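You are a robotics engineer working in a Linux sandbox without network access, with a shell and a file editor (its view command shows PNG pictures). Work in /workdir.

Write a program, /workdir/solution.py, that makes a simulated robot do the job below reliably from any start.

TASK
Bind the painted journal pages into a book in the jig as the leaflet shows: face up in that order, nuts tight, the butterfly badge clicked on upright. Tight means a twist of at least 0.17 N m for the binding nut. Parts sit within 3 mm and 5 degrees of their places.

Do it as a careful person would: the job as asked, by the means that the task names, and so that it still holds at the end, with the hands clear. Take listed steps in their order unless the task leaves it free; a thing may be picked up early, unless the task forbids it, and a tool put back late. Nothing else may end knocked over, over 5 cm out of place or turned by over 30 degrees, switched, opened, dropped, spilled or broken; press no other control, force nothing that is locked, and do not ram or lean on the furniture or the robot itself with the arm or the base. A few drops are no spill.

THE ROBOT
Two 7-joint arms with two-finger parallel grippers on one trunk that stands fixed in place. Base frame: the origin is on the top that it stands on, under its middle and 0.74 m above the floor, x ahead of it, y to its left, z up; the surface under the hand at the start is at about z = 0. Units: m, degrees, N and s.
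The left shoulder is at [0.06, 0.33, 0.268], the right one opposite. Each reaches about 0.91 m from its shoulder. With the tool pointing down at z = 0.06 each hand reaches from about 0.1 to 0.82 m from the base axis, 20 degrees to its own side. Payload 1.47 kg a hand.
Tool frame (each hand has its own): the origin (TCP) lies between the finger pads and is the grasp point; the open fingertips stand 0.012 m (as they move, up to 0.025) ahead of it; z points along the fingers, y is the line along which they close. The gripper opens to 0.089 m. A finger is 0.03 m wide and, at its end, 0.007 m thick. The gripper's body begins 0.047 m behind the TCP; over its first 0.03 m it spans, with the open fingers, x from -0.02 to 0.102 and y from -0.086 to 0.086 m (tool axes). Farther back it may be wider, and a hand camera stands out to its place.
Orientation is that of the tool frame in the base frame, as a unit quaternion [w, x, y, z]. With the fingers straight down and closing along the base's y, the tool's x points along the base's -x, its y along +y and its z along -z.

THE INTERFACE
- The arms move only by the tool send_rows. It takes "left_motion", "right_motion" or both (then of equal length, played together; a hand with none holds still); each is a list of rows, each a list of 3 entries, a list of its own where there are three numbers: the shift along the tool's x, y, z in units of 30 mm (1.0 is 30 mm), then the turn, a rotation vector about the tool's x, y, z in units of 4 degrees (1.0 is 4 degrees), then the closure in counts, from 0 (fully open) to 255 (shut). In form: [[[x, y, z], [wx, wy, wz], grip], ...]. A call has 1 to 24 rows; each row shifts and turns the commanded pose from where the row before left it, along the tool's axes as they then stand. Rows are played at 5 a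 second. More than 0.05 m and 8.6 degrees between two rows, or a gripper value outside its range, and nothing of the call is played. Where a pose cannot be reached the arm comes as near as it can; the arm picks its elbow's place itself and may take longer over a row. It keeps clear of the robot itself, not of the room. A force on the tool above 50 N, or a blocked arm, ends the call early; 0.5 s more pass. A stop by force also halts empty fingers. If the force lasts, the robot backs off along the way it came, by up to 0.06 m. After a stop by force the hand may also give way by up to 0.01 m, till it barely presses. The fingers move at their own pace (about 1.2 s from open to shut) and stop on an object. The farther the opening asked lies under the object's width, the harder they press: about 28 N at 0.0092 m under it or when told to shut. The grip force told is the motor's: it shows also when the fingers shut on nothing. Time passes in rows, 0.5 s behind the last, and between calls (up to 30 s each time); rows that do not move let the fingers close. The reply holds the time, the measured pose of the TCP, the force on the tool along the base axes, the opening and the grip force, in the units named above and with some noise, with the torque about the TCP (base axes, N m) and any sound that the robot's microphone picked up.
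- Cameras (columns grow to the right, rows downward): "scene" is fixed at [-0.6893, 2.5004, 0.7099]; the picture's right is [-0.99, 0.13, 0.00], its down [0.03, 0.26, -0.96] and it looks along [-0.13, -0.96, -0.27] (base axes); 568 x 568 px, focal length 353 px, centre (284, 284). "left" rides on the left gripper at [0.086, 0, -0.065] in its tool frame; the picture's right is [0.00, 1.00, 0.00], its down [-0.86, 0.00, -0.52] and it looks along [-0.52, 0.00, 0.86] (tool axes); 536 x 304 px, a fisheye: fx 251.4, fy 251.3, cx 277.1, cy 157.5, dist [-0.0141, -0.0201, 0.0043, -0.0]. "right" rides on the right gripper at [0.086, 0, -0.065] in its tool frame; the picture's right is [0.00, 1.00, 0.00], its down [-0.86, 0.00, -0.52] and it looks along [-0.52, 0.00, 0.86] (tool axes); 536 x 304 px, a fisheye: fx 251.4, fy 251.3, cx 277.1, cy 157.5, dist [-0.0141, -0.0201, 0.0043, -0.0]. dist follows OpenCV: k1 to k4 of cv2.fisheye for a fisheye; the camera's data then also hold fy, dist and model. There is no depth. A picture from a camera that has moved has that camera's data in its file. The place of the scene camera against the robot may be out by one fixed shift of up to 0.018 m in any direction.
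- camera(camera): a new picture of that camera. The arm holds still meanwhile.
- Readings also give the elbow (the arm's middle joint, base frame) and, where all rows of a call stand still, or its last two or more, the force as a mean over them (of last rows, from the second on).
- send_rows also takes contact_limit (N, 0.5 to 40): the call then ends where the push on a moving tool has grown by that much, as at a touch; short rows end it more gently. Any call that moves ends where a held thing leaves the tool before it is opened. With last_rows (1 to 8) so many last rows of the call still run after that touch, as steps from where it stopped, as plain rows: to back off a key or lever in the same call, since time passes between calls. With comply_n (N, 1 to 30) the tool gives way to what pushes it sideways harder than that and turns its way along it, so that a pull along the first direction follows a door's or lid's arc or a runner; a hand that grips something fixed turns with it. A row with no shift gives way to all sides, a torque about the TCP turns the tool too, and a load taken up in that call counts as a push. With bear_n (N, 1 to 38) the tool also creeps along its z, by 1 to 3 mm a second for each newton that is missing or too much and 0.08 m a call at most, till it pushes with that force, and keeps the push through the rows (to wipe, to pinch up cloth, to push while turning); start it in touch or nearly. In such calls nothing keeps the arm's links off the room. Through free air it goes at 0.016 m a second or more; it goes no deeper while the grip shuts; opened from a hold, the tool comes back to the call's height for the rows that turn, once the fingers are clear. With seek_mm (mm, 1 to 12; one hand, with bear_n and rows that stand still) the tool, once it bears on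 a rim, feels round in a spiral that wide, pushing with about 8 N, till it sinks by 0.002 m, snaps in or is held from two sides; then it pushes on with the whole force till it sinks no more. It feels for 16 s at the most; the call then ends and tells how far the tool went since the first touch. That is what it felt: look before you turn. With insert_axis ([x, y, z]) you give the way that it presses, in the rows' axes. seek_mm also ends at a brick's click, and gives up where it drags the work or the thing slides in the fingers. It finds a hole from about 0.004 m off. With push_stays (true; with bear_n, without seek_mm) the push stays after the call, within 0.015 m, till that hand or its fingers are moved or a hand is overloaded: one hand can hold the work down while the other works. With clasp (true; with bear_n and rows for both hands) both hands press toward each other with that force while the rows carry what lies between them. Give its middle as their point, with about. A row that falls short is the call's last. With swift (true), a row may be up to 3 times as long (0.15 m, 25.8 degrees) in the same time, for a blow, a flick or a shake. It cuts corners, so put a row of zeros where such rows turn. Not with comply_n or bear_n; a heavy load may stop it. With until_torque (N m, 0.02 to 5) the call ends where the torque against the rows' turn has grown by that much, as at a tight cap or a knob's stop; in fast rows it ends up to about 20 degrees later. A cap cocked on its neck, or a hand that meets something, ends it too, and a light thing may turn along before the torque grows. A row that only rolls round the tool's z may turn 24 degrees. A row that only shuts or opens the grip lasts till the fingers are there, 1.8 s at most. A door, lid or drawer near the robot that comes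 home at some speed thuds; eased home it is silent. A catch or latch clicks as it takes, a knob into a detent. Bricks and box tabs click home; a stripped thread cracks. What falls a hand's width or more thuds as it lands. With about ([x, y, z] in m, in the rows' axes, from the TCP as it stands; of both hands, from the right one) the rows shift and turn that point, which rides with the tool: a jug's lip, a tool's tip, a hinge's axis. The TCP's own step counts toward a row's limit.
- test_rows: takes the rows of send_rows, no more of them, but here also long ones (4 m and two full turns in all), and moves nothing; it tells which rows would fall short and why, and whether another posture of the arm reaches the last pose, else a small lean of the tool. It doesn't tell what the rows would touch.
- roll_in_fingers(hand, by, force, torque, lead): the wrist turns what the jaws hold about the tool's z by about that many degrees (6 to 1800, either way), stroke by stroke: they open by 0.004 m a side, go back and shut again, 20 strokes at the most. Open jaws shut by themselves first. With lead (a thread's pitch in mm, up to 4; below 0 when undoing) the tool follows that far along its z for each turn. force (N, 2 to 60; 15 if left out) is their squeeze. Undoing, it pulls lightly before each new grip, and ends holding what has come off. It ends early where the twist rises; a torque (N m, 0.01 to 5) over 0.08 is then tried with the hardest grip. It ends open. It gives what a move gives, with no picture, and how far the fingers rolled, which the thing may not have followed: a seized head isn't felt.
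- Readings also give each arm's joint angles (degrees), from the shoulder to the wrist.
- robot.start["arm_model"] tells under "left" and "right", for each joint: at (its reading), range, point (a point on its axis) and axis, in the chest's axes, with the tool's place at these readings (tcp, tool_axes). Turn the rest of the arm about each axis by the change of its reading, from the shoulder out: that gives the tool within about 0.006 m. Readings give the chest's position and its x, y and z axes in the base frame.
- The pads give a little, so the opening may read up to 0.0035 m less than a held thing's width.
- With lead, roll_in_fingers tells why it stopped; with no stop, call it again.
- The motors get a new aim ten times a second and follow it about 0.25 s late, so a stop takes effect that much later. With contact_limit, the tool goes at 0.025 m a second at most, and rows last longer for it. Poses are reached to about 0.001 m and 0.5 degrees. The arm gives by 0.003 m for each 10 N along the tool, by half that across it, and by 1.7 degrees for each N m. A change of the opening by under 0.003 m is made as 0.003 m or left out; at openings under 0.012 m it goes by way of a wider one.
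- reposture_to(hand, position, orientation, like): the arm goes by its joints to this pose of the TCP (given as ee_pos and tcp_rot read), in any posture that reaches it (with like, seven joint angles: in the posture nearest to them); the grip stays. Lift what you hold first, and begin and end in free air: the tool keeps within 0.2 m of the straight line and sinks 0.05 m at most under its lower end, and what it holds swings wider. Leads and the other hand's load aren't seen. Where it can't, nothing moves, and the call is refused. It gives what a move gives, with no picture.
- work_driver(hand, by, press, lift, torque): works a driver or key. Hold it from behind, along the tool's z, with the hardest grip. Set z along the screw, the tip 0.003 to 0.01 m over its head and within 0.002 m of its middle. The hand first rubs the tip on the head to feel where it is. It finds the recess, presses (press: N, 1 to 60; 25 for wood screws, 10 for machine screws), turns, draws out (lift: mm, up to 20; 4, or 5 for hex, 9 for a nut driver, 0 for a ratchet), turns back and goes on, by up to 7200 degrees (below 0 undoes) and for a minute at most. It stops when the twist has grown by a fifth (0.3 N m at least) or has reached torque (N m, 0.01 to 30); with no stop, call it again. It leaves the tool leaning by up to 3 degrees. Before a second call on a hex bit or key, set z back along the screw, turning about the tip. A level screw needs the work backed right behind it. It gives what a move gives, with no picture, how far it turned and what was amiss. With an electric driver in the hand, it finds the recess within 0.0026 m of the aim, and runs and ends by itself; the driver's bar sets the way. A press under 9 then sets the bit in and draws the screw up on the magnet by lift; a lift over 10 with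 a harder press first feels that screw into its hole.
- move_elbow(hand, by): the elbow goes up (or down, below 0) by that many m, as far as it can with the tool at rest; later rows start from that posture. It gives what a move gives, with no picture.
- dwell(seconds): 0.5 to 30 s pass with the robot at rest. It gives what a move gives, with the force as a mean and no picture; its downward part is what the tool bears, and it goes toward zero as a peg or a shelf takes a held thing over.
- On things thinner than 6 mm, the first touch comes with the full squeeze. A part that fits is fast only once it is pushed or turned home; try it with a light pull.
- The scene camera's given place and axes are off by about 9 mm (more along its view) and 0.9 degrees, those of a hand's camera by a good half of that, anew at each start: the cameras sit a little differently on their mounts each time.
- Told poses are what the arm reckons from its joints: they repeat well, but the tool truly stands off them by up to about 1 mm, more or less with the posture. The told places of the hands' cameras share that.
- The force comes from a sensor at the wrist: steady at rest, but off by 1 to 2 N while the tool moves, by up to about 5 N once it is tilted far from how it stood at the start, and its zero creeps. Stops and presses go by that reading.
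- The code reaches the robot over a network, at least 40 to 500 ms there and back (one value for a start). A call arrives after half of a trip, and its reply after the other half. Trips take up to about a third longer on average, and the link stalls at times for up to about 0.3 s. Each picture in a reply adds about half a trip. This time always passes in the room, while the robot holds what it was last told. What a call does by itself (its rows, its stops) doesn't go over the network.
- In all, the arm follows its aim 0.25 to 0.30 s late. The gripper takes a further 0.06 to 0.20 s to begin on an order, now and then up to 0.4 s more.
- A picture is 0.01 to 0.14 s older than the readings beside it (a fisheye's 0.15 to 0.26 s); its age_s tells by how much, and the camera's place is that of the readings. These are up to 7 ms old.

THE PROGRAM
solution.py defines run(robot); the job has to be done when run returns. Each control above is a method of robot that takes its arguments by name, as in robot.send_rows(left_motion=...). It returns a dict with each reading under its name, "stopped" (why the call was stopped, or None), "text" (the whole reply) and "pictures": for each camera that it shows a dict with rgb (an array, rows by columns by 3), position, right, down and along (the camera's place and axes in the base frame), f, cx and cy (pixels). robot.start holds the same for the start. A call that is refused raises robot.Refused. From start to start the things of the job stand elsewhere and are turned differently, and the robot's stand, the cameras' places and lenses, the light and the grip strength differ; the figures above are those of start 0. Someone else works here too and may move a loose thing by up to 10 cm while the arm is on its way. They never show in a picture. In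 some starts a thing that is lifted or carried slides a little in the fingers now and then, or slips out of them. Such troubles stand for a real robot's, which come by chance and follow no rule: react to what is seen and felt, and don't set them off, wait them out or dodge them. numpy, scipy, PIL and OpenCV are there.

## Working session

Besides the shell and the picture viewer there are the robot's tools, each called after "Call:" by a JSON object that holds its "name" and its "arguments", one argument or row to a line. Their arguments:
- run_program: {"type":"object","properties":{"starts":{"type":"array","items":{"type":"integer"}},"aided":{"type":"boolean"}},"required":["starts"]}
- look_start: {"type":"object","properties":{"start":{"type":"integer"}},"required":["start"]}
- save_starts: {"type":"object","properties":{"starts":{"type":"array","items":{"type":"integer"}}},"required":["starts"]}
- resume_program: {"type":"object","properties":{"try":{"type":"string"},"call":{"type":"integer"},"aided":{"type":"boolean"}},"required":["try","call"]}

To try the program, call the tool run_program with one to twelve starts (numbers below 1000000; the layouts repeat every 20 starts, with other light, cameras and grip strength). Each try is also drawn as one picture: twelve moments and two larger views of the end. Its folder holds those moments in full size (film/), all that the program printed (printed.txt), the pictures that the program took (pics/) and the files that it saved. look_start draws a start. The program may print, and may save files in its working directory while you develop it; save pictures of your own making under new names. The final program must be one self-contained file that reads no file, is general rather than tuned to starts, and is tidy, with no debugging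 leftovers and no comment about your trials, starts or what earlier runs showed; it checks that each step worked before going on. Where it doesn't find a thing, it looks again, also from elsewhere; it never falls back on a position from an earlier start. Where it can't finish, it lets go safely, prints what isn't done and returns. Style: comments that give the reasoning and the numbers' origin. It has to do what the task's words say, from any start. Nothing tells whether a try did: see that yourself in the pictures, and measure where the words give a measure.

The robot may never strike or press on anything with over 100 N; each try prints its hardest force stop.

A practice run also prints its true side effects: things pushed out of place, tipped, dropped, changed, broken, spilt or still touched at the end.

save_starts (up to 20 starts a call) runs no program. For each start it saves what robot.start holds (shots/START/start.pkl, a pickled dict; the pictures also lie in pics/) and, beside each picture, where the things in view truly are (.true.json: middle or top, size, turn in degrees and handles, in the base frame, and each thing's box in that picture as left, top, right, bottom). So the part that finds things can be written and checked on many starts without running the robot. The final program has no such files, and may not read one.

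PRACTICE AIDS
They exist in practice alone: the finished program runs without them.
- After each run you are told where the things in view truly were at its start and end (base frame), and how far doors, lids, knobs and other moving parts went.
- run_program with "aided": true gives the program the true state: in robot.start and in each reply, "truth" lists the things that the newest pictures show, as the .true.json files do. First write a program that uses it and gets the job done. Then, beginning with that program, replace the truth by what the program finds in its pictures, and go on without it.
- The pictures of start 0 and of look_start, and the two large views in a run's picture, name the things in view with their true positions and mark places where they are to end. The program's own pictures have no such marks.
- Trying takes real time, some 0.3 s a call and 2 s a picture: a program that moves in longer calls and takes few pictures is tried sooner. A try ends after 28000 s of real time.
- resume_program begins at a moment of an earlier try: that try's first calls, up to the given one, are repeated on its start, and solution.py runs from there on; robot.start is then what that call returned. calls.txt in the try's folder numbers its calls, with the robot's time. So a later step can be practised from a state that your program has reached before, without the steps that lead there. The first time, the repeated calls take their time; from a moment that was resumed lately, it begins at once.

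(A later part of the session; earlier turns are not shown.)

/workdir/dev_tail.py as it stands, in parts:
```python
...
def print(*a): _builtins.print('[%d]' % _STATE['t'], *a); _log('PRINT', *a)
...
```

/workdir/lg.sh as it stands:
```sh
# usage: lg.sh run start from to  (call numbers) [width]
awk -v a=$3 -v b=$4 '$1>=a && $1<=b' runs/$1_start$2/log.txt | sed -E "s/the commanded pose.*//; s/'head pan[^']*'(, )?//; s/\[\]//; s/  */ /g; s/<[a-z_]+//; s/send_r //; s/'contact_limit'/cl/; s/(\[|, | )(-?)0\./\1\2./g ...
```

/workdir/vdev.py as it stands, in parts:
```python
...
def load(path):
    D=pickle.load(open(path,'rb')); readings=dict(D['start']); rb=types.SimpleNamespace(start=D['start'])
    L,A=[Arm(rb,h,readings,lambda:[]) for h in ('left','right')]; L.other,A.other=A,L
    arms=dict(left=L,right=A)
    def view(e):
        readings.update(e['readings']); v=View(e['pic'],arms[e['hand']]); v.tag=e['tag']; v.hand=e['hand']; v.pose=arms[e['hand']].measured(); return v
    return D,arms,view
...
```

```bash
cd /workdir && sh lg.sh 033 167 459 742 150 | grep -v "take_survey\|look_at [lr]\|seen_in_book [lr] \|repost" | cut -c1-150 | head -90
```

```text
 465 712.6 seen_in_book camera right #64
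 465 712.6 fit seen_in_book [ .2398 -.068 .05 ] y0.0 tilt0.0 sh0.73 | TRUE spine [.237 -.068 .051] y-90.0 t0 z[.049 .054]
 517 806.0 look_at camera right #73
 517 806.0 fit examine [ .238 -.0685 .05 ] y-0.1 tilt0.0 sh0.76 | TRUE spine [.237 -.068 .051] y-90.0 t0 z[.049 .054]
 518 808.8 carry r [.2666 -.1159 .2006] w .0884 F [-.7 -.2 .0] 
 521 811.8 carry r [.2377 -.0689 .1076] w .0884 F [-.4 .2 .0] 
 523 813.0 check_still_there camera right #74
 523 813.0 PRINT the spine strip no longer shows where it was
 529 818.5 seen_in_book camera right #75
 529 818.5 fit seen_in_book [ .2365 -.068 .05 ] y0.0 tilt0.0 sh0.76 | TRUE spine [.237 -.068 .051] y-90.0 t0 z[.049 .054]
 530 820.0 press r [.2863 -.0961 .2001] w .0884 F [-.7 .3 -.4] 
 533 822.8 press r [.2366 -.0679 .115] w .0884 F [-.5 .5 -.4] 
 534 824.3 press r [.2366 -.0679 .0872] w .0099 F [-.5 .6 .1] 
 535 825.2 press r [.2366 -.0679 .0872] w .0 F [-.5 .5 -.1] 
 536 827.9 press r {'bear_n': 7} [.2367 -.0678 .0776] w .0 F [-2.5 -2.8 8.5] 
 537 830.6 press r {'bear_n': 7} [.2367 -.0677 .0776] w .0 F [-1.8 -1.9 5.9] 
 538 832.0 press r [.2364 -.0681 .1153] w .0 F [-.5 .4 .1] 
 538 832.0 PRINT the spine strip does not lie flat
 545 839.4 seen_in_book camera right #76
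 545 839.4 fit seen_in_book [ .2399 -.0677 .05 ] y0.1 tilt0.0 sh0.76 | TRUE spine [.237 -.067 .051] y-90.0 t0 z[.049 .054]
 597 934.6 look_at camera right #85
 597 934.6 fit examine [ .2383 -.0691 .05 ] y-0.1 tilt0.0 sh0.58 | TRUE spine [.237 -.067 .051] y-90.0 t0 z[.049 .054]
 598 949.8 carry r [.2716 -.1065 .1997] w .0888 F [-.8 .2 -.3] 
 601 955.1 carry r [.2382 -.0698 .107] w .0888 F [-1.0 .4 -.4] 
 603 956.3 check_still_there camera right #86
 604 958.7 carry r [.2382 -.0699 .0867] w .0356 F [-.9 .4 -.3] 
 605 960.4 carry r {cl: 5} [.2385 -.0694 .0714] w .0356 F [-.7 .2 -.1] 
 606 961.9 carry r [.2385 -.0692 .0715] w .0201 F [-.6 1.1 -.2] 
 607 963.0 carry r [.2386 -.069 .1003] w .0201 F [-.7 .4 -.2] 
 608 966.1 carry r [.3456 -.2593 .0996] w .0201 F [-.8 .5 -.4] 
 609 967.5 set_down r [.3456 -.2596 .047] w .0201 F [-.8 .6 -.4] 
 610 969.9 set_down r {cl: 5} [.3455 -.2596 .0342] w .0201 F [-.8 .0 .2] ["stopped in row 8 (right hand): the force on the tool changed by as much as 
 611 971.2 let_go r [.3454 -.2596 .0341] w .032 F [-1.0 .2 -.3] 
 612 972.5 let_go r [.3455 -.2593 .0741] w .032 F [-1.0 .4 -.5] 
 619 980.1 look_at camera right #87
 619 980.1 fit examine [ .3458 -.2572 .014 ] y-89.8 tilt0.0 sh0.67 | TRUE spine [.346 -.258 .012] y-180.0 t0 z[.009 .014]
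 620 983.2 carry r [.3163 -.2089 .2] w .0888 F [-1.0 .5 -.4] 
 623 986.2 carry r [.3457 -.2573 .0709] w .0888 F [-.7 .0 -.3] 
 625 987.4 check_still_there camera right #88
 626 989.7 carry r [.346 -.2574 .0498] w .036 F [-.6 .4 -.3] 
 627 991.5 carry r {cl: 5} [.3459 -.2572 .0353] w .036 F [-.5 .1 -.3] 
 628 993.0 carry r [.3461 -.2575 .0352] w .0201 F [-.6 .1 -.3] 
 629 994.7 carry r [.3458 -.2573 .0998] w .0201 F [-.9 .2 -.6] 
 630 997.8 carry r [.2356 -.0673 .0993] w .0201 F [-.4 .0 -.4] 
 631 998.9 put_strip r [.2362 -.0972 .0899] w .0201 F [-.6 .4 -.3] 
 633 1000.1 see_held_part camera right #89
 633 1000.1 fit see_held_part [ .2363 -.0963 .0699] y0.4 tilt0.2 sh0.75 | TRUE spine [.237 -.097 .067] y-90.0 t0 z[.064 .069]
 633 1000.1 fit see_held_part [ .2363 -.0963 .07 ] y0.4 tilt0.2 sh0.76 | TRUE spine [.237 -.097 .067] y-90.0 t0 z[.064 .069]
 633 1000.1 fit see_held_part [ .2362 -.0964 .0677] y0.5 tilt2.6 sh0.51 | TRUE spine [.237 -.097 .067] y-90.0 t0 z[.064 .069]
 633 1000.1 fit see_held_part [ .2346 -.0963 .0692] y0.4 tilt0.5 sh0.65 | TRUE spine [.237 -.097 .067] y-90.0 t0 z[.064 .069]
 633 1000.1 fit see_held_part [ .2355 -.0963 .0696] y0.4 tilt0.4 sh0.62 | TRUE spine [.237 -.097 .067] y-90.0 t0 z[.064 .069]
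 633 1000.1 fit see_held_part [ .2341 -.0965 .0675] y0.2 tilt1.0 sh0.63 | TRUE spine [.237 -.097 .067] y-90.0 t0 z[.064 .069]
 633 1000.1 fit see_held_part [ .2384 -.0962 .0706] y0.3 tilt1.2 sh0.59 | TRUE spine [.237 -.097 .067] y-90.0 t0 z[.064 .069]
 633 1000.1 fit see_held_part [ .2364 -.0963 .07 ] y0.4 tilt0.2 sh0.73 | TRUE spine [.237 -.097 .067] y-90.0 t0 z[.064 .069]
 633 1000.1 fit see_held_part [ .2409 -.0963 .0693] y0.5 tilt0.3 sh0.42 | TRUE spine [.237 -.097 .067] y-90.0 t0 z[.064 .069]
 633 1000.1 fit put_strip [ .2361 -.1199 .06 ] y0.0 tilt0.0 sh0.86 | TRUE front [.237 -.12 .045] y-90.0 t0 z[.042 .049]
 634 1002.0 put_strip r [.2352 -.0679 .088] w .0201 F [-.7 .1 -.9] 
 635 1002.7 put_strip r [.2354 -.068 .0884] w .0 F [-.6 -.1 -.5] ['stopped in row 1 (right hand): the held thing left the tool; 
 636 1003.6 put_strip r [.2353 -.068 .0884] w .0 F [-.6 .1 -.5] 
 637 1004.5 put_strip r [.2363 -.0687 .0893] w .0 F [-.5 .1 -.4] 
 638 1007.6 put_strip r {cl: 5} [.2367 -.0686 .0715] w .0 F [-.7 .0 -.4] 
 639 1009.1 let_go r [.2367 -.0686 .0715] w .032 F [-.7 .0 -.4] 
 640 1010.5 let_go r [.2365 -.0682 .1115] w .032 F [-.9 .2 -.8] 
 647 1018.5 seen_in_book camera right #90
 647 1018.5 PRINT the spine strip does not sit at its place in the book
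 653 1023.5 seen_in_book camera right #91
 659 1028.5 look_at camera right #92
 665 1035.1 look_at camera right #93
 717 1134.0 look_at camera right #102
 723 1140.8 look_at camera right #103
 723 1140.8 fit examine [ .2375 -.0227 .014 ] y-0.1 tilt0.0 sh0.70 | TRUE spine [.237 -.022 .012] y-90.0 t0 z[.009 .014]
 724 1143.8 carry r [.267 -.0719 .2002] w .0888 F [-.9 -.2 -.4] 
 727 1147.6 carry r [.2801 -.5752 .2998] w .0888 F [-.9 .0 -.4] 
 727 1147.6 PRINT neither hand can take the spine strip where it lies
 732 1153.1 seen_in_book camera right #104
 738 1158.5 look_at camera right #105
 738 1158.5 fit examine [ .2382 -.0227 .014 ] y-0.2 tilt0.0 sh0.72 | TRUE spine [.237 -.022 .012] y-90.0 t0 z[.009 .014]
 739 1161.4 carry r [.2668 -.0741 .2006] w .0888 F [-.9 .0 -.2] 
 742 1165.2 carry r [.28 -.5753 .3002] w .0888 F [-.8 -.1 -.4] 
 742 1165.2 PRINT neither hand can take the spine strip where it lies
 742 1165.2 PRINT NOT done: lay the spine strip on the posts; tighten the far nut; tighten the near nut; click the badge on
```

```bash
cd /workdir && n=$(grep "front cover on" runs/033_start176/log.txt | awk '{print $1}' | head -1); sh lg.sh 033 176 $n $((n+85)) 170 | grep -v "look_at [lr]\|take_survey<locate [lr]\|repost"; grep -n "camera" runs/033_start176/log.txt | tail -75 | awk '{print $2,$3,$4,$6,$7}' | tr '\n' ';' | cut -c1-3000
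```

```text
 332 411.5 bind_sheet camera left #51
 332 411.5 fit bind_sheet [ .287 -.0193 .0449] y0.1 tilt0.8 sh0.81 | TRUE white [.286 -.02 .041] y-90.0 t0 z[.039 .042]
 332 411.5 PRINT done: lay the front cover on the posts
 343 423.8 look_at camera right #52
 343 423.8 fit examine [ .2665 -.1905 .024 ] y0.0 tilt0.0 sh0.83 | TRUE spine [.266 -.19 .022] y-90.0 t0 z[.019 .024]
 344 427.2 carry r [.2963 -.2411 .1997] w .0888 F [.0 1.3 .1] 
 347 430.7 carry r [.2657 -.1905 .081] w .0888 F [-.5 .7 -.1] 
 349 431.7 check_still_there camera right #53
 350 433.8 carry r [.2662 -.1911 .0609] w .0364 F [.2 .2 .0] 
 351 435.3 carry r {cl: 5} [.2668 -.1903 .0455] w .0364 F [.2 .1 .2] 
 352 436.7 carry r [.2668 -.1904 .0454] w .02 F [.3 .2 -.1] 
 353 438.1 carry r [.2667 -.19 .1005] w .02 F [.0 .6 -.3] 
 354 439.8 carry r [.2794 -.0483 .1006] w .0 F [.2 .8 -.5] ['stopped in row 6 (right hand): the held thing left the tool; 
 354 439.8 PRINT the right hand did not get where it was sent: stopped in row 6 (right hand): the held thing left the tool; 
 356 443.1 seen_in_book r [.2796 -.0481 .1995] w .0 F [-.2 .3 -.1] 
 359 446.0 seen_in_book r [.316 -.0183 .13] w .0 F [.3 .9 .1] 
 360 448.0 seen_in_book r [.3157 -.0188 .1292] w .0888 F [.2 1.3 .3] 
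 362 449.1 seen_in_book camera right #54
 368 453.8 look_at camera right #55
 369 456.5 take_survey r [.3084 -.0996 .2003] w .0888 F [.7 1.1 .5] 
 372 459.7 take_survey r [.2805 -.575 .3001] w .0888 F [.3 .4 -.2] 
 375 462.9 take_survey l [.3 .1904 .2403] w .0888 F [-1.0 -.1 .5] 
 377 463.9 take_survey camera left #56
 380 466.4 take_survey l [.2999 .4198 .2402] w .0888 F [-.9 .3 .8] 
 382 467.4 take_survey camera left #57
 385 473.9 take_survey l [.1506 .18 .2396] w .0888 F [-.9 .4 .8] 
 387 475.0 take_survey camera left #58
 390 479.1 take_survey l [.2004 .5096 .2397] w .0888 F [-.8 -.1 .7] 
 392 480.2 take_survey camera left #59
 395 484.1 take_survey l [.2799 .5746 .3001] w .0888 F [-1.3 .2 .8] 
 398 488.2 take_survey r [.3003 -.1894 .2406] w .0888 F [.2 .4 -.2] 
 400 489.2 take_survey camera right #60
 403 496.7 take_survey r [.3003 -.4201 .24] w .0888 F [.1 .4 -.4] 
 405 497.8 take_survey camera right #61
 408 501.5 take_survey r [.15 -.1801 .2402] w .0888 F [.2 .0 .0] 
 410 502.5 take_survey camera right #62
 413 506.8 take_survey r [.2002 -.5098 .24] w .0888 F [.1 .1 .0] 
 415 507.8 take_survey camera right #63
 415 507.8 PRINT no spine strip is to be seen
321 400.0 see_held_sheet<thread_sheet left #49;324 403.0 see_held_sheet<thread_sheet left #50;332 411.5 bind_sheet left #51;343 423.8 look_at<examine right #52;349 431.7 check_still_there<carry right #53;362 449.1 seen_in_book<put_in_book right #54;368 453.8 look_at<examine right #55;377 463.9 take_survey<locate left #56;382 467.4 take_survey<locate left #57;387 475.0 take_survey<locate left #58;392 480.2 take_survey<locate left #59;400 489.2 take_survey<locate right #60;405 497.8 take_survey<locate right #61;410 502.5 take_survey<locate right #62;415 507.8 take_survey<locate right #63;420 542.9 seen_in_book<put_in_book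 right #64;429 553.0 take_survey<locate left #65;434 561.8 take_survey<locate left #66;439 566.8 take_survey<locate left #67;444 571.3 take_survey<locate left #68;452 578.3 take_survey<locate right #69;457 582.5 take_survey<locate right #70;462 590.9 take_survey<locate right #71;467 595.3 take_survey<locate right #72;472 627.4 seen_in_book<put_in_book right #73;481 638.4 take_survey<locate left #74;486 647.0 take_survey<locate left #75;491 652.0 take_survey<locate left #76;496 656.8 take_survey<locate left #77;504 664.7 take_survey<locate right #78;509 673.4 take_survey<locate right #79;514 678.3 take_survey<locate right #80;519 683.1 take_survey<locate right #81;524 714.5 look_at<examine right #82;531 722.9 seen_in_book<put_in_book right #83;540 731.9 take_survey<locate left #84;545 735.3 take_survey<locate left #85;550 742.9 take_survey<locate left #86;555 748.0 take_survey<locate left #87;563 755.6 take_survey<locate right #88;568 764.1 take_survey<locate right #89;573 768.9 take_survey<locate right #90;578 774.1 take_survey<locate right #91;583 806.7 look_at<examine right #92;592 817.5 seen_in_book<put_in_book right #93;598 822.2 look_at<examine right #94;607 833.0 take_survey<locate left #95;612 841.8 take_survey<locate left #96;617 846.7 take_survey<locate left #97;622 851.2 take_survey<locate left #98;630 859.7 take_survey<locate right #99;635 863.1 take_survey<locate right #100;640 870.8 take_survey<locate right #101;645 875.2 take_survey<locate right #102;650 910.7 look_at<examine right #103;657 919.2 seen_in_book<put_in_book right #104;666 928.7 take_survey<locate left #105;671 937.3 take_survey<locate left #106;676 942.3 take_survey<locate left #107;681 947.0 take_survey<locate left #108;689 954.5 take_survey<locate right #109;694 963.2 take_survey<locate right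 #110;699 968.4 take_survey<locate right #111;704 973.1 take_survey<locate right #112;709 1007.2 look_at<examine right #113;716 1013.7 seen_in_book<put_in_book right #114;725 1022.5 take_survey<locate left #115;730 1026.1 take_survey<locate left #116;735 1033.7 take_survey<locate left #117;740 1038.8 take_survey<locate left #118;748 1047.9 take_survey<locate right #119;753 1056.4 take_survey<locate right #120;758 1061.1 take_survey<locate right #121;763 1066.4 take_survey<locate right #122;768 1100.5 look_at<examine right #123;
```

View /workdir/runs/033_start176/film.png

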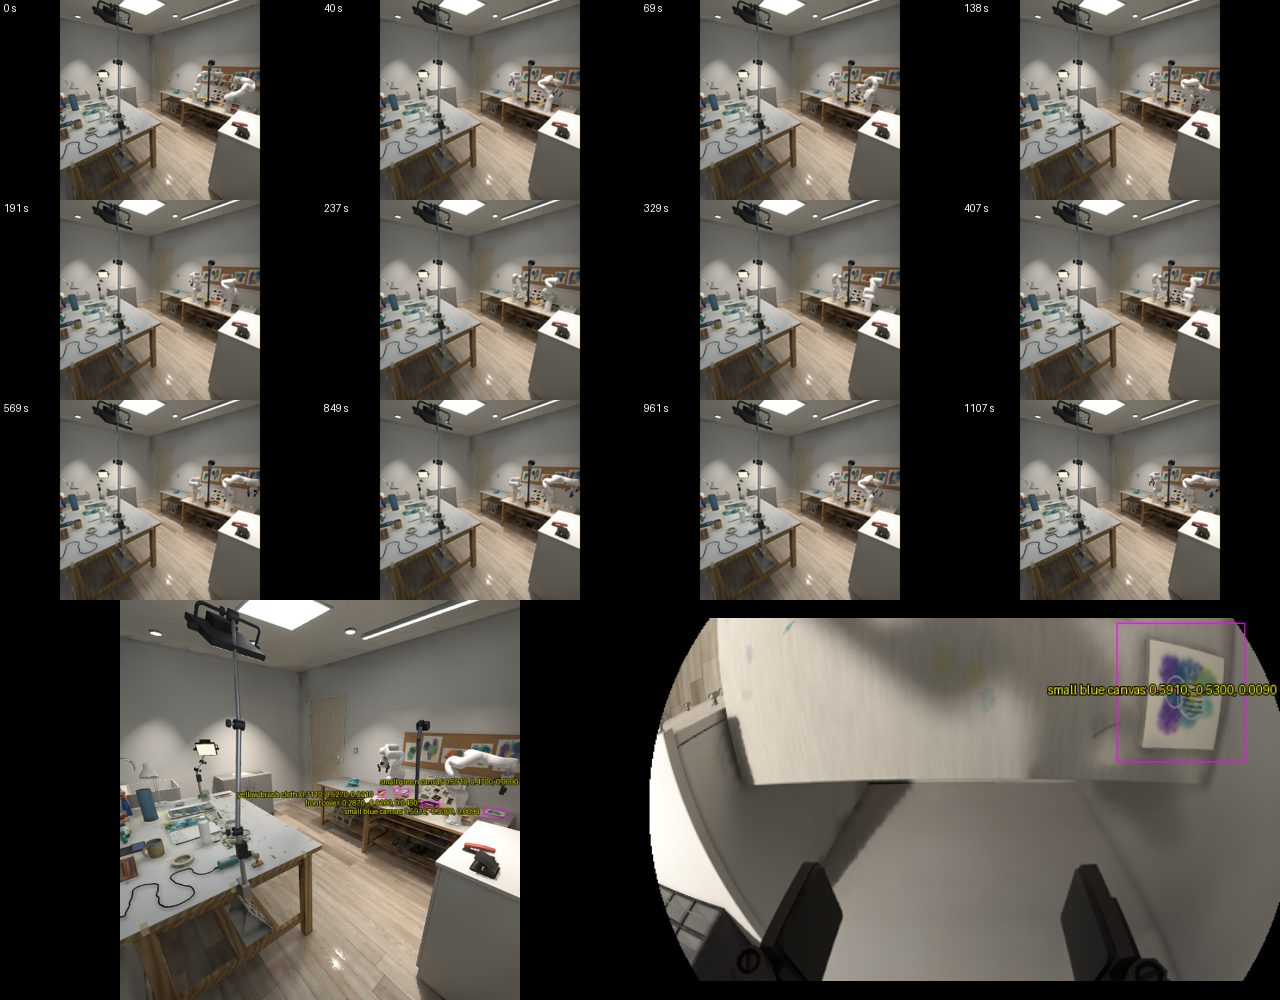

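```bash
cd /workdir && cat r15.py; cat rdev.py; python3 r15.py 33:176:54 33:176:55 33:176:60 33:176:62 33:176:92 33:176:94; python3 - <<'E'
import pickle
d=pickle.load(open('/workdir/runs/033_start176/data.pkl','rb'))
for k in (54,55,60,62,92,94):
    print(k,[ (t['centre'],t['yaw'],t['tilt'],t['foot_top_z']) for t in d['pics'][k]['truth'] if 'strip' in t['name']])
E
```

```text
from rdev import *
ims=[]; runs={}
for a in sys.argv[1:]:
    r,s,k=map(int,a.split(':')); R=runs.setdefault((r,s),Run(r,s)); v=R.view(k)
    im=np.clip(v.rgb,0,255).astype(np.uint8).copy(); cv2.putText(im,a,(5,15),0,.5,(255,255,0)); ims.append(im)
if len(ims)%2: ims.append(0*ims[0])
cv2.imwrite('view/out.png',np.vstack([np.hstack(ims[i:i+2]) for i in range(0,len(ims),2)])[...,::-1])
import pickle,glob,sys,types,json,time
exec(''.join(open(f).read() for f in sorted(glob.glob('/workdir/src/*.py'))))
np.set_printoptions(precision=4,suppress=True,linewidth=190)
exec(open('/workdir/vdev.py').read().split("def sid(f)")[1].split('\n',1)[1].replace('def cal(','def _cal('))
class Run:
    def __init__(s,run,start):
        s.D=pickle.load(open(f'/workdir/runs/{run:03d}_start{start}/data.pkl','rb')); s.pics=s.D['pics']
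        s.b=Binder(types.SimpleNamespace(start=s.D['start'])); s.arms=dict(left=s.b.left,right=s.b.right)
        if s.D['jig']: s.b.bench.jig=Frame(*s.D['jig']); s.b.book={s.arms[h]:Frame(*f) for h,f in s.D['book'].items() if f}; s.b.bench.bound=[Part('back cover',level(s.D['jig'][0],.032))]
    def view(s,k):
        e=s.pics[k]; s.b.left.readings.update(e['readings'])
        for h,a in s.arms.items(): a.lens.offset=(e if e['lens'][h].any() else s.pics[-1])['lens'][h]
        if 'gain' in e:
            for h,a in s.arms.items(): a.lens.gain=(e if e['lens'][h].any() else s.pics[-1])['gain'][h]
            B=s.b.bench; d=e['bench']
            if d['bound']: B.loose=[Part(n,Frame(*f),sc) for n,f,sc in d['loose']]; B.bound=[Part(n,Frame(*f)) for n,f in d['bound']]; B.rests=[Solid(*r) for r in d['rests']]; B.homes={k:Frame(*f) for k,f in d.get('homes',{}).items()}
        v=View(e['pic'],s.arms[e['hand']]); v.tool=s.arms[e['hand']].measured(); v.truth=e['truth']; v.who=e['who']; return v
def tr(v,name): return [t for t in v.truth if name in t['name']]
def edges_img(v,outline,F,reach=2,sc=2.5):
    local,target,across,w,free=find_edges(v,outline,F,v.lens.offset,reach); px=v.project(F.point(local))
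    big=cv2.resize(np.clip(v.rgb*(.6+.4*v.free[...,None]),0,255).astype(np.uint8),None,fx=sc,fy=sc,interpolation=cv2.INTER_CUBIC)
    for p,t,ww,f in zip(px,target,w,free):
        if not f: continue
        q=lambda p:tuple(int(round(x)) for x in (p+.5)*sc-.5)
        cv2.circle(big,q(p),1,(0,255,0),-1)
        if ww>.3: cv2.line(big,q(p),q(p+(t-p)*6),(0,0,255),1)
    return big
54 [([0.275, -0.099, 0.019], -49.0, 90, [0.009, 0.029])]
55 [([0.275, -0.099, 0.019], -49.0, 90, [0.009, 0.029])]
60 [([0.275, -0.099, 0.019], -49.0, 90, [0.009, 0.029])]
62 [([0.275, -0.099, 0.019], -49.0, 90, [0.009, 0.029])]
92 [([0.275, -0.099, 0.019], -49.0, 90, [0.009, 0.029])]
94 [([0.275, -0.099, 0.019], -49.0, 90, [0.009, 0.029])]
```

```bash
cd /workdir && cat src/d_parts.py src/e_bench.py
```

```text
# ---------------------------------------------------------------------------------------------
# Finding the parts
# ---------------------------------------------------------------------------------------------
def calibrate(views, near, more_views):
    """Find the camera's true offset from pictures of the back cover with the wrist rolled between them.

    The cover's size and height are known, so each picture tells where the camera was against it;
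    only one offset makes the cover come out at the same place in all. Returns that place, or None.
    The board around it shows the colour cast.
    """
    half, thick = SHEETS["back cover"]
    top = REST_TOP + thick
    outline = outline_of("back cover")
    seen = []
    for view in views:
        # A camera that sits higher than told makes the cover seem lower, so try several heights.
        found = [item for dz in np.arange(-0.027, 0.028, 0.003) for item in find_rectangles(
            view, level(near.p, top + dz, near.yaw), np.full(2, half), np.full(2, 0.035), (-1.5, 0, 1.5), 0.002)]
        if not found:
            return None
        best = max(found, key=lambda item: item[0])[1]
        seen.append(fit([view], outline, best, np.array([0.005, 0.005, 0.005, 0.01, 0.01, 0.02]))[0])
    cover = level(np.mean([frame.p for frame in seen], 0), top, np.mean([frame.yaw for frame in seen]))
    lens = views[0].lens
    lens.offset[:3] += np.mean([(cover.p - frame.p) @ view.told_axes for view, frame in zip(views, seen)], 0)
    lens_spread = np.array([0.005] * 3 + [0.01] * 3)
    cover, share, lens.offset = fit(views, outline, cover, flat_spread(0.01, 3), lens_spread, (4, 3, 2, 1.5))
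    if share < 0.6:
        return None
    # Rolling cannot tell a turned cover from a camera turned round the wrist; views from elsewhere can.
    cover, _, lens.offset = fit(views + more_views, outline, cover, flat_spread(0.002, 1), lens_spread, (3, 2, 2))
    wood = np.median(np.vstack([patch(view, level(cover.p, BOARD_TOP), disc_points(0.11, 0.125)) for view in views + more_views]), 0)
    lens.gain *= WOOD * wood[1] / wood
    return cover


def disc_points(inner, outer, centre=(0, 0)):
    return np.vstack([circle(radius, centre=centre).points for radius in np.linspace(inner, outer, 3)])


def hole_darkness(view, frame, centre, radius):
    """By what share the darkest spot near centre is darker than the face around it."""
    spot, face = (patch(view, frame, disc_points(*span, centre)) for span in ((0, radius), (radius + 0.003, radius + 0.005)))
    if len(spot) < 48 or len(face) < 24:
        return 0.0
    return 1 - np.percentile(spot.mean(1), 15) / np.percentile(face.mean(1) + 1, 30)


def is_brown(view, frame):
    """The strip has 1.3 to 1.5 times as much red as green; the wood has 1.1, the covers 1, the red page over 2."""
    face = patch(view, frame, np.array(list(product(np.linspace(-0.025, 0.025, 11), (-0.004, 0, 0.004)))))
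    return len(face) > 10 and 1.2 < np.median(face[:, 0] / (face[:, 1] + 1)) < 1.75


def sheet_name(view, frame, beyond=-1.0):
    """Tell the sheets apart by their colour against the light wood and table; only the face beyond that y counts."""
    grid = np.array(list(product(np.linspace(-0.1, 0.1, 41), repeat=2)))
    reach = np.abs(grid).max(1)
    inside = grid[(reach < 0.058) & (grid[:, 1] > beyond)]
    face, around = patch(view, frame, inside), patch(view, frame, grid[reach > 0.08])
    if len(face) < 0.45 * len(inside) or len(around) < 100:
        return None
    red, green, blue = np.median(face, 0)
    light = np.percentile(around.mean(1), 70)
    if red > 1.7 * green:
        return "red page"
    if green > 1.3 * red:
        return "teal page"
    if blue < 0.5 * green:
        return "yellow page"
    if max(red, green, blue) < 0.6 * light:
        label = np.mean(face.mean(1) > (red + green + blue) / 3 + 0.3 * light)
        return "front cover" if label > 0.03 else "back cover"
    return "white page" if blue > 0.82 * red else None


def spine_shows(view, frame, name):
    """Whether the strip along the spine has that sheet's colour. The sheet below has the same outline, but
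    never the same colour. The front cover's label does not reach this far."""
    return sheet_name(view, frame, beyond=0.038) in (name, name.replace("front", "back"))


def brass_outlines(view, plane, reach, pitch=0.001):
    """Convex outlines, as points on the plane, of the nut-sized patches that are far yellower than the wood."""
    rgb, free, grid = view.flat(plane, np.asarray(reach) + 0.025, pitch)
    if not free.any():
        return []
    yellow = tints(rgb)[..., 2]
    brass = np.uint8(free & (yellow > max(np.percentile(yellow[free], 75), 0.25) + 0.28))
    gap = round(0.006 / pitch) | 1   # a highlight may cut the patch in two
    brass = cv2.morphologyEx(brass, cv2.MORPH_CLOSE, np.ones((gap, gap), np.uint8))
    hulls = [cv2.convexHull(line)[:, 0] for line in cv2.findContours(brass, cv2.RETR_EXTERNAL, cv2.CHAIN_APPROX_SIMPLE)[0]]
    return [plane.point(grid[hull[:, 1], hull[:, 0]]) for hull in hulls
            if 0.0002 < cv2.contourArea(hull) * pitch ** 2 < 0.001 and np.ptp(hull, axis=0).max() * pitch < 0.04]


def find_nuts(view, plane, reach):
    """Nuts: (score, frame). Where their top mirrors a lamp the hole shows; else they look brass."""
    found = []
    for score, frame in find_discs(view, plane, NUT_RADIUS, reach, 0.6):
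        face, around = (patch(view, frame, disc_points(*span)) for span in ((0.005, 0.010), (0.018, 0.024)))
        if len(face) < 40 or len(around) < 24:
            continue
        (_, red, yellow), ground = tints(np.median(face, 0)), tints(np.median(around, 0))
        dark = hole_darkness(view, frame, (0, 0), 0.003)
        if (yellow > ground[2] + 0.3 or dark > 0.4) and -0.1 < red < 0.6:
            found.append((score + max(dark, 0.4), frame))
    return found


GUESS = 0.5   # a score below that of any nut that shows as a disc


def find_nuts_anyhow(view, plane, reach):
    """Also those that lie aslant or stand on their rim, and are no discs; these are mere guesses."""
    outlines = brass_outlines(view, Frame(plane.p - NUT_HEIGHT / 2 * Z, plane.R), reach)
    return find_nuts(view, plane, reach) + [(GUESS, level((line.min(0) + line.max(0)) / 2, plane.p[2])) for line in outlines]


def nut_pose(views, near):
    """The frame of a nut that lies anyhow, by its silhouettes in two views; None if they do not fit a nut.

    Each tangent of a silhouette gives a plane through the camera that touches the nut. For a given
    axis, that is linear in the nut's middle; so all axes are tried. The frame's y comes out level.
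    """
    normals, offsets = [], []
    for view in views:
        outlines = brass_outlines(view, level(near, near[2]), (0.015, 0.015), 0.0005)
        if not outlines:
            return None
        outline, camera = min(outlines, key=lambda points: np.linalg.norm(points.mean(0) - near)), view.camera().p
        for way in np.pad(circle(1, count=24).normals, ((0, 0), (0, 1))):
            normal = np.cross(np.cross(Z, way), camera - outline[np.argmax(outline @ way)])
            normals.append(normal / np.linalg.norm(normal))
            offsets.append(normals[-1] @ camera)
    normals = np.array(normals)
    turns = np.array([turn(Z, yaw) @ turn(Y, tilt) for tilt in range(0, 91, 5) for yaw in range(0, 360, 5)])
    along = np.abs(normals @ turns[:, :, 2].T)
    wanted = np.array(offsets)[:, None] - NUT_RADIUS * np.sqrt(1 - along ** 2) - NUT_HEIGHT / 2 * along
    # The fourth unknown is by how much the blur widens the silhouettes.
    system = np.column_stack([normals, np.ones(len(normals))])
    middles, misfits = np.linalg.lstsq(system, wanted, rcond=None)[:2]
    best = np.argmin(misfits)
    if np.sqrt(misfits[best] / len(normals)) > 0.0007:
        return None
    return Frame(middles[:3, best] + NUT_HEIGHT / 2 * turns[best][:, 2], turns[best])


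def blueness(rgb):
    return np.clip(-tints(rgb)[..., 2], 0, 0.5) * 2


def find_badges(view, plane, reach):
    """Badges: (score, frame). A light disc with a blue butterfly that leaves its rim free."""
    found = []
    for score, frame in find_discs(view, plane, BADGE_FACE, reach, 0.45):
        middle, rim = (patch(view, frame, disc_points(*span)) for span in ((0.004, 0.010), (0.017, 0.0185)))
        if len(middle) > 40 and len(rim) > 24:
            blue = blueness(middle).mean() - blueness(np.median(rim, 0))
            if blue > 0.3:
                found.append((score + blue, frame))
    return found


def find_strips(view, plane, reach, yaws, pitch):
    """Spine strips: (score, frame). A narrow bar of dark brown with a darker hole near each end."""
    found = []
    for score, frame in find_rectangles(view, plane, STRIP_HALF, reach, yaws, pitch, 0.55):
        holes = min(hole_darkness(view, frame, (x, 0), HOLE_RADIUS) for x in (-HOLE_ALONG, HOLE_ALONG))
        if holes > 0.1 and is_brown(view, frame):
            found.append((score + holes, frame))
    return found


def outline_of(name):
    if name == "back cover":   # the jig's fences hide its corners, and the posts its holes
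        return rectangle(np.full(2, SHEETS[name][0]), SHEETS[name][1], share=0.6)
    if name == NUT:
        return circle(NUT_RADIUS, NUT_HEIGHT, count=32)
    if name == BADGE:
        return circle(BADGE_FACE, count=48)
    if name == STRIP:
        half, thick, across = STRIP_HALF, STRIP_THICK, 0.0
    else:
        half, thick, across = np.full(2, SHEETS[name][0]), SHEETS[name][1], HOLE_ACROSS
    return rectangle(half, thick) + hole(HOLE_RADIUS, (-HOLE_ALONG, across)) + hole(HOLE_RADIUS, (HOLE_ALONG, across))


def find_sheets_anyhow(view, name, centre, reach):
    """Guesses at a fallen sheet, which may be turned and tilted; on a coarse grid it still passes for a square."""
    found = [item for z in (0.012, 0.024, 0.036, 0.048) for item in find_rectangles(
        view, level(centre, z), np.full(2, SHEETS[name][0]), reach, np.arange(-45, 45, 4), 0.004)]
    return [(GUESS * score, frame) for score, frame in strongest(found, 0.012)[:40] if sheet_name(view, frame) == name]


def sheet_pose(views, name, guesses):
    """The frame of a sheet that lies anyhow, face up, by its edges in two views; None if they do not show."""
    half, thick = SHEETS[name]
    camera = views[0].camera().p
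    tilts = [np.eye(3)] + [turn(turn(Z, way) @ X, tilt) for tilt in (7, 14, 21, 28) for way in range(0, 360, 30)]

    def squares(near, heights, tilts, reach, yaws, pitch):
        found = []
        for z, tilt in product(heights, tilts):
            plane = Frame(camera + (near.p - camera) * (camera[2] - z) / (camera[2] - near.p[2]), tilt @ turn(Z, near.yaw))
            found += find_rectangles(views[0], plane, np.full(2, half), np.full(2, reach), yaws, pitch, 0.4)[:1]
        return [frame for _, frame in sorted(found, key=lambda item: -item[0]) if sheet_name(views[0], frame) == name]

    starts = []
    for near in guesses:   # first roughly at any turn, then finely
        rough = squares(near, (0.02, 0.035, 0.05), tilts[:1] + tilts[13:25:2] + tilts[37:], 0.028, np.arange(-45, 45, 5), 0.004)
        starts += squares((*rough, near)[0], np.arange(0.012, 0.066, 0.006), tilts, 0.016, (-6, -3, 0, 3, 6), 0.002)[:12]
    if not starts:
        return None
    spread = np.array([0.005, 0.005, 0.005, 0.1, 0.1, 0.05])
    square = best_fit(views, rectangle(np.full(2, half), thick), starts, spread, (5, 3, 2, 1.5))[0]
    # The holes tell which of the four edges is the spine.
    quarters = [Frame(square.p, square.R @ turn(Z, 90 * k)) for k in range(4)]
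    frame, share, _ = best_fit(views, outline_of(name), quarters, spread, (2, 1.5))
    return frame if share > 0.5 else None


def fit_posts(views, book):
    """Where the book's middle lies by the posts, or None if they do not show.

    Only the far side of a post's top stands out against the cover; the near side runs into its shank.
    The brass glitters, so its edge is sought from outside, like that of a hole.
    """
    rims = hole(POST_RADIUS, (-HOLE_ALONG, HOLE_ACROSS), 32) + hole(POST_RADIUS, (HOLE_ALONG, HOLE_ACROSS), 32)
    start, frames = level(book.p, POST_TOP, book.yaw), []
    for view in views:
        to_camera = start.local(view.camera().p)[:2] - rims.points
        far = np.sum(to_camera * rims.normals, 1) > 0.2 * np.linalg.norm(to_camera, axis=1)
        frame, share, _ = fit([view], Outline(*[column[far] for column in rims]), start, flat_spread(0.002, 1), reaches=(4, 3, 2))
        if share > 0.5:
            frames.append(frame)
    if not frames:
        return None
    return level(np.mean([frame.p for frame in frames], 0), POST_TOP, np.mean([frame.yaw for frame in frames]))


def butterfly_heading(view, frame):
    """The frame turned so that its x points where the butterfly's head does.

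    The butterfly's mirror line gives the direction; its fore wings reach out farther than the hind
    ones, which tells head from tail.
    """
    count, radii = 720, np.arange(0.002, 0.0175, 0.0005)
    ways = circle(1, count=count).normals

    def mirror_line(middle):
        colour = tints(view.sample(view.project(Frame(middle, frame.R).point(radii[:, None, None] * ways)))[0])
        face = np.median(colour[colour[..., 0] >= np.percentile(colour[..., 0], 70)], 0)
        wings = np.minimum(np.linalg.norm(colour - face, axis=-1), 0.5) * np.sqrt(radii[:, None])
        # A ring folded onto itself about the angle a gives the ring's convolution with itself at 2a.
        folded = np.fft.irfft((np.fft.rfft(wings) ** 2).sum(0))
        line = np.argmax(folded) * 180 / count
        forward = wings[radii > 0.012].sum(0) @ ways @ turn(Z, line)[:2, 0] > 0
        return folded.max() / np.sum(wings ** 2), frame.R @ turn(Z, line if forward else line + 180)

    # Half a millimetre beside the true line, the angle comes out 2 degrees off; so the line is sought sideways, too.
    across = mirror_line(frame.p)[1][:, 1]
    lines = [mirror_line(frame.p + aside * across) for aside in np.linspace(-0.001, 0.001, 11)]
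    return Frame(frame.p, max(lines, key=lambda line: line[0])[1])


def find_back_cover(views):
    """Roughly where the back cover lies, by cameras that are not calibrated yet and may be 2 cm off."""
    half, thick = SHEETS["back cover"]
    seen = {"back cover": [], "front cover": []}
    for view in views:
        found = [item for dz in np.arange(-0.024, 0.025, 0.008) for item in find_rectangles(
            view, level(view.camera().p, REST_TOP + thick + dz), np.full(2, half), np.array([0.15, 0.2]), np.arange(-9, 10, 3), 0.002, 0.7)]
        for score, frame in strongest(found, 0.07):
            seen.get(sheet_name(view, frame), []).append((score, frame))
    # With its label hidden, the front cover looks the same.
    fronts = [frame.p for _, frame in seen["front cover"]]
    backs = [item for item in seen["back cover"] if all(np.linalg.norm((item[1].p - p)[:2]) > 0.06 for p in fronts)]
    return max(backs, key=lambda item: item[0])[1] if backs else None


# ---------------------------------------------------------------------------------------------
# What stands on the table
# ---------------------------------------------------------------------------------------------
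@dataclass(eq=False)
class Part:
    name: str
    frame: Frame
    score: float = 0.0

    def middle(self):
        return self.solid().centre

    def tilt(self):
        return np.degrees(np.arccos(min(abs(self.frame.R[2, 2]), 1)))

    def solid(self):
        if self.name in SHEETS:
            (half, height), radius = SHEETS[self.name], 0.0
            half = (half, half)
        else:
            width, height = SMALL_PARTS[self.name]
            half, radius = (STRIP_HALF, 0.0) if self.name == STRIP else ((0, 0), width / 2)
        return Solid(self.frame.point([0, 0, -height / 2]), (*half, height / 2), self.frame.R, radius)


class Bench:
    """Where the things were last seen, and the room that they take up."""

    def __init__(self):
        self.jig = None      # its middle, turned with the board
        self.rests = []      # the blocks under the sheets and the strip
        self.homes = {}      # each sheet's frame as it lay on its rest at first
        self.loose = []      # parts that lie about
        self.bound = []      # parts that are in the book

    def board(self):
        return upright(self.jig.point(-JIG_ON_BOARD), BOARD_HALF, 0, BOARD_TOP, self.jig.R)

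    def grounds(self):
        """What a part may lie on."""
        table = upright((0.3, 0), (1, 1), -0.1, 0)
        jig = upright(self.jig.p, (JIG_HALF, JIG_HALF), 0, FENCE_TOP, self.jig.R)
        return [table, self.board(), jig, *self.rests, *[part.solid() for part in self.bound if part.name in SHEETS]]

    def surroundings(self):
        """The leaflet leans back by 27 degrees just behind the board; pictures and a rag lie off its ends.

        The wall stands 0.41 m behind the jig's middle, with a pinboard on it.
        """
        lean = self.jig.R @ turn(Y, 27)
        foot = at_height(self.jig.point([0.205, 0]), 0)
        return [Solid(foot + lean @ [0.1, 0, 0.15], (0.1, 0.25, 0.16), lean),
                upright(self.jig.point([0.41, 0]), (0.2, 0.7), 0, 0.02, self.jig.R),
                upright(self.jig.point([0.485, 0]), (0.1, 1), 0, 1, self.jig.R),
                upright(self.jig.point([0.15, 0.64]), (0.25, 0.2), 0, 0.045, self.jig.R)]

    def solids(self, without=None):
        if self.jig is None:   # nothing is found yet: the parts are all low, leaflet and wall stand at the back
            return [upright((0.3, 0), (1, 1), -0.1, 0), upright((0.3, 0), (0.18, 0.6), 0, POST_TOP),
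                    Solid(np.array([0.6, 0, 0.09]), (0.1, 0.4, 0.16), turn(Y, 27)), upright((0.72, 0), (0.1, 1), 0, 1)]
        posts = [upright(self.jig.point([x, HOLE_ACROSS]), (0, 0), 0, POST_TOP, radius=0.004)
                 for x in (-HOLE_ALONG, HOLE_ALONG)]
        parts = [part.solid() for part in self.loose + self.bound if part is not without]
        return [*self.grounds(), *self.surroundings(), *posts, *parts]

    def ground_under(self, p):
        return max(solid.centre[2] + solid.half[2] for solid in self.grounds()
                   if solid.distance(at_height(p, solid.centre[2])) <= 0)

    def resting(self, name, middle, R):
        """The frame of a small part with axes R, let down to the ground under its middle."""
        (width, height), up = SMALL_PARTS[name], min(abs(R[2, 2]), 1)
        z = self.ground_under(middle) + height / 2 * up + width / 2 * np.sqrt(1 - up ** 2)
        return Frame(at_height(middle, z) + height / 2 * R[:, 2], R)

    def book_top(self):
        return max(part.frame.p[2] for part in self.bound if part.name in SHEETS)

    def note_rests(self, part):
        """The blocks are hidden under the part that they carry, so their place is taken from it."""
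        frame = part.frame
        if part.name in SHEETS:
            self.homes[part.name] = frame
            self.rests.append(upright(frame.p, (REST_HALF, REST_HALF), 0, REST_TOP, frame.R))
        elif part.name == STRIP:
            self.rests += [upright(frame.point([x, 0]), (0.005, 0.016), 0, STRIP_REST_TOP, frame.R) for x in (-0.043, 0.043)]

    def free_homes(self, part):
        """Other places where a sheet may be laid: on its own rest, or on one whose sheet is in the book already.

        Nearer to the robot than x = 0.215, the sheet's edge may brush an arm's column.
        """
        names = [part.name] + [other.name for other in self.bound if other.name in self.homes]
        places = [level(np.maximum(self.homes[name].p, [0.215, -1, 0]), REST_TOP + SHEETS[part.name][1], self.homes[name].yaw)
                  for name in names]
        return [Part(part.name, place) for place in places
                if np.linalg.norm(place.p - part.frame.p) > 0.015 or abs(wrap(place.yaw - part.frame.yaw)) > 10]

    def explains(self, view, p):
        """Whether what the view shows at p is a painted sheet or one of the things around the board."""
        camera = view.camera().p
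        for part in self.loose:
            if part.name in SHEETS:
                near, far = part.frame.local(camera), part.frame.local(p)
                crossing = near + (far - near) * near[2] / (near[2] - far[2])
                if np.abs(crossing[:2]).max() < SHEETS[part.name][0] + 0.003:
                    return True
        return any(solid.distance(at_height(p, 0.01)) < 0 for solid in self.surroundings())

    def in_line_with_posts(self, view, p):
        """The posts are of brass as well, and so are the nuts that are on them already."""
        camera = view.camera().p
        way = (p - camera) / np.linalg.norm(p - camera)
        posts = [at_height(self.jig.point([x, HOLE_ACROSS]), POST_TOP - 0.005) for x in (-HOLE_ALONG, HOLE_ALONG)]
        return np.linalg.norm(np.cross(posts - camera, way), axis=1).min() < NUT_RADIUS

    def on_board_edge(self, p, ground):
        """There a part may lie at the board's height or at the table's."""
        return ground <= BOARD_TOP and abs(self.board().distance(at_height(p, BOARD_TOP / 2)) - 0.004) < 0.008

    def detect(self, view, name, centre, reach, anyhow=False):
        """Parts of that name that the view shows within reach of centre, the likeliest first.

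        With anyhow, guesses at nuts and sheets that do not lie flat are among them.
        """
        reach, found = np.broadcast_to(reach, 2), []
        if name in SHEETS:
            half, thick = SHEETS[name]
            plane = level(centre, REST_TOP + thick, self.jig.yaw)
            found = [item for item in find_rectangles(view, plane, np.full(2, half), reach, np.arange(-20, 21, 2.5), 0.002, 0.6)
                     if sheet_name(view, item[1]) == name]
            if anyhow and not found:
                found = find_sheets_anyhow(view, name, centre, reach)
        elif name == STRIP:
            for ground in (STRIP_REST_TOP, BOARD_TOP, self.book_top()):
                strips = find_strips(view, level(centre, ground + STRIP_THICK), reach, np.arange(-90, 90, 3), 0.002)
                found += [item for item in strips if ground < REST_TOP or self.ground_under(item[1].p) >= REST_TOP]
        else:
            finder = find_badges if name == BADGE else find_nuts_anyhow if anyhow else find_nuts
            for ground in (0, BOARD_TOP, REST_TOP, self.book_top()):
                found += [(score, frame) for score, frame in finder(view, level(centre, ground + SMALL_PARTS[name][1]), reach)
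                          if -0.007 < self.ground_under(frame.p) - ground < 0.007 or self.on_board_edge(frame.p, ground)]
        if name not in SHEETS:
            found = [item for item in found if not self.explains(view, item[1].p)]
        if name == NUT:
            found = [item for item in found if not self.in_line_with_posts(view, item[1].p)]
        return [Part(name, frame, score) for score, frame in strongest(found, 0.02)]

    def note(self, parts):
        """Add parts that are not known yet, whether as loose or as bound."""
        for part in sorted(parts, key=lambda part: -part.score):
            same = [other for other in self.loose + self.bound if other.name == part.name]
            apart = 0.02 if part.name == NUT else np.inf
            if all(np.linalg.norm((other.frame.p - part.frame.p)[:2]) > apart for other in same):
                self.loose.append(part)

    def free_place(self, near):
        """A spot of the bare board with room for the strip or a hand, well off both the robot and the leaflet."""
        grid = self.jig.point(np.array(list(product(np.arange(-0.02, 0.13, 0.01), np.arange(-0.27, 0.28, 0.01)))))
        room = clearance(grid[:, None] * [1, 1, 0] + 0.018 * Z, 0, self.solids()[2:])
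        return grid[np.argmax(np.minimum(room, 0.07) - 0.04 * np.linalg.norm(grid - near, axis=1))]


# ---------------------------------------------------------------------------------------------
# Ways to take the parts
# ---------------------------------------------------------------------------------------------
class SheetWay(NamedTuple):
    """The poses by which the hand takes a sheet up, and the grip that comes of it."""
    above: Pose
    before: Pose
    under: Pose
    arc: list
    lifted: Pose
    grip: Frame
    sheet: Frame   # where it lies

    def poses(self):
        return [self.above, self.before, *self.before.toward(self.under, 3), *self.arc]

    def corners(self):
        return [self.above, self.under, self.arc[-1], self.lifted]


# A sheet must not be squeezed edge to edge, and its rest is too low for a level hand. So one finger
# goes under an edge from above and tips the sheet up on its rest, until the jaws can shut on its
# faces. Each entry holds: dip of the hand going in, dip when shutting, tip of the sheet (degrees),
# the opening, and how far the finger goes under the edge. Steeper ones need less room behind the
# edge. A fallen sheet may call for still steeper ones, or for shallow ones that give a poorer hold.
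SCOOPS = [(35, 22, 16, 0.025, 0.016), (41, 23, 16, 0.026, 0.015), (47, 25, 17, 0.028, 0.014), (51, 28, 18, 0.028, 0.013)]
TIGHT_SCOOPS = [(55, 42, 34, 0.028, 0.013), (37, 26, 20, 0.022, 0.010), (58, 42, 34, 0.026, 0.009), (38, 30, 24, 0.020, 0.006)]
ROOM = 0.0015    # that the hand is to keep from other things: about the error of arm and cameras together
CARRY_DIP = 10   # a sheet is carried spine down by this much, which keeps the knuckle off the board


def sheet_way(part, quarter, scoop, along, yaw, side):
    """quarter: turns from the fore edge to the edge that is taken; along: where on that edge;
    yaw: turn of the hand in the sheet's plane; side: of its camera."""
    (half, thick), round_to_edge = SHEETS[part.name], turn(Z, 90 * quarter)
    sheet, (opening, depth) = Frame(part.frame.p, part.frame.R @ round_to_edge), scoop[3:]
    # The angles count from the sheet's own plane, and a fallen sheet may be tipped either way already.
    raised = -np.degrees(np.arcsin(sheet.R[2, 1]))
    steep, dip, tip = np.array(scoop[:3]) - min(raised, scoop[2] - 2)
    opening = max(opening, (depth * np.sin(np.radians(steep)) + 0.0075) / max(np.cos(np.radians(steep)), 0.3))   # clears its top
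    axes, ahead = turn(Z, yaw) @ np.array([-side * X, side * Z, Y]).T, tip_reach(opening) - depth

    def finger_under(edge, dip):
        R = sheet.R @ turn(X, -dip)
        return Pose(edge + R @ [0, -ahead, opening / 2], R @ axes, opening)

    edge = sheet.point([along, -half, -thick])
    lever = 2 * half if raised > 3 else half + REST_HALF   # it tips on its own far edge, or on that of its rest
    under = finger_under(edge - 0.002 * Z, steep)
    before = under.shifted(-0.035 * under.R[:, 2])
    # The sheet creeps 3 mm away as it tips, so the finger goes after it.
    arc = [finger_under(edge + sheet.R @ (lever * (Y - turn(X, -tip * s) @ Y) + 0.003 * s * Y), steep + (dip - steep) * s)
           for s in (1 / 3, 2 / 3, 1)]
    grip = Frame(np.array([-along, ahead + half, thick / 2]) @ axes, axes.T @ round_to_edge.T)
    return SheetWay(before.shifted(0.05 * Z), before, under, arc, arc[-1].shifted(0.06 * Z).opened(0), grip, part.frame)


def clear_ways(part, quarter, scoops, solids):
    """The ways to take a sheet by an edge that keep the hand off the solids: (cost, way, scoop, hold), cheapest first."""
    found = []
    holds = product((0, -0.018, 0.018, -0.032, 0.032, -0.047, 0.047), (0, -15, 15, -30, 30), (1, -1))
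    for (rank, scoop), hold in product(enumerate(scoops), holds):
        way = sheet_way(part, quarter, scoop, *hold)
        gap = hand_clearance(way.poses(), solids).min()
        if gap > ROOM and way.under.opening < 0.05:
            found.append((0.12 * rank + 5 * abs(hold[0]) + abs(hold[1]) / 60 - 60 * min(gap, 0.004), way, scoop, hold))
    return sorted(found, key=lambda item: item[0])


def sheet_over(place, grip, z):
    """The tool pose that holds a sheet over a place, dipped for carrying, with its holes at height z."""
    R = place.R @ turn(X, -CARRY_DIP)
    return grip.tool_for(Frame(at_height(place.point([0, HOLE_ACROSS]), z) - R @ [0, HOLE_ACROSS, 0], R))


def letting_go(tool, sheet, half, floor):
    """Open a little, so that the spine drops; dip the lower finger toward the floor; draw it out."""
    opened = tool.opened(0.012)
    across = sheet.local(tool.p)[0]
    dipped = opened.turned(turn(sheet.R[:, 0], -14), sheet.point([across, -half, -0.007]))
    tips = dipped.p[2] + finger_points(dipped.opening)[:, :8] @ dipped.R[2]
    dipped = dipped.shifted(-min(0.008, tips.min() - floor - 0.003) * Z)
    return opened, dipped, dipped.shifted(-0.025 * turn(Z, sheet.yaw) @ Y)


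def grip_width(name):
    """The least and most that the opening reads on a part: the pads give a little, and two sheets make 5 mm."""
    if name in SHEETS:
        return SHEETS[name][1] - 0.0015, SHEETS[name][1] + 0.0015
    return SMALL_PARTS[name][0] - 0.0035, SMALL_PARTS[name][0] + 0.002


def grasp_from_above(part, yaw, lean=0, aside=0.0, higher=0.0):
    """The open hand round a small part, or None if the pads would not cover its middle.

    lean tips the hand about its closing line; aside and higher take it off the part's middle.
    """
    width, height = SMALL_PARTS[part.name]
    R = turn(Z, yaw) @ turn(Y, lean) @ DOWN
    # The tips' lower corner ends a little above the underside of a part that lies flat.
    rise = min(0.002, height / 4) - height / 2 + 0.015 * abs(R[2, 0]) + higher
    offset = turn(Z, yaw) @ [aside, 0, rise]
    if part.name != STRIP and (abs(offset @ R[:, 0]) > 0.013 or offset @ R[:, 2] < 0.0003):
        return None
    return Pose(part.middle() + offset - tip_reach(width) * R[:, 2], R, width + 0.016)
```

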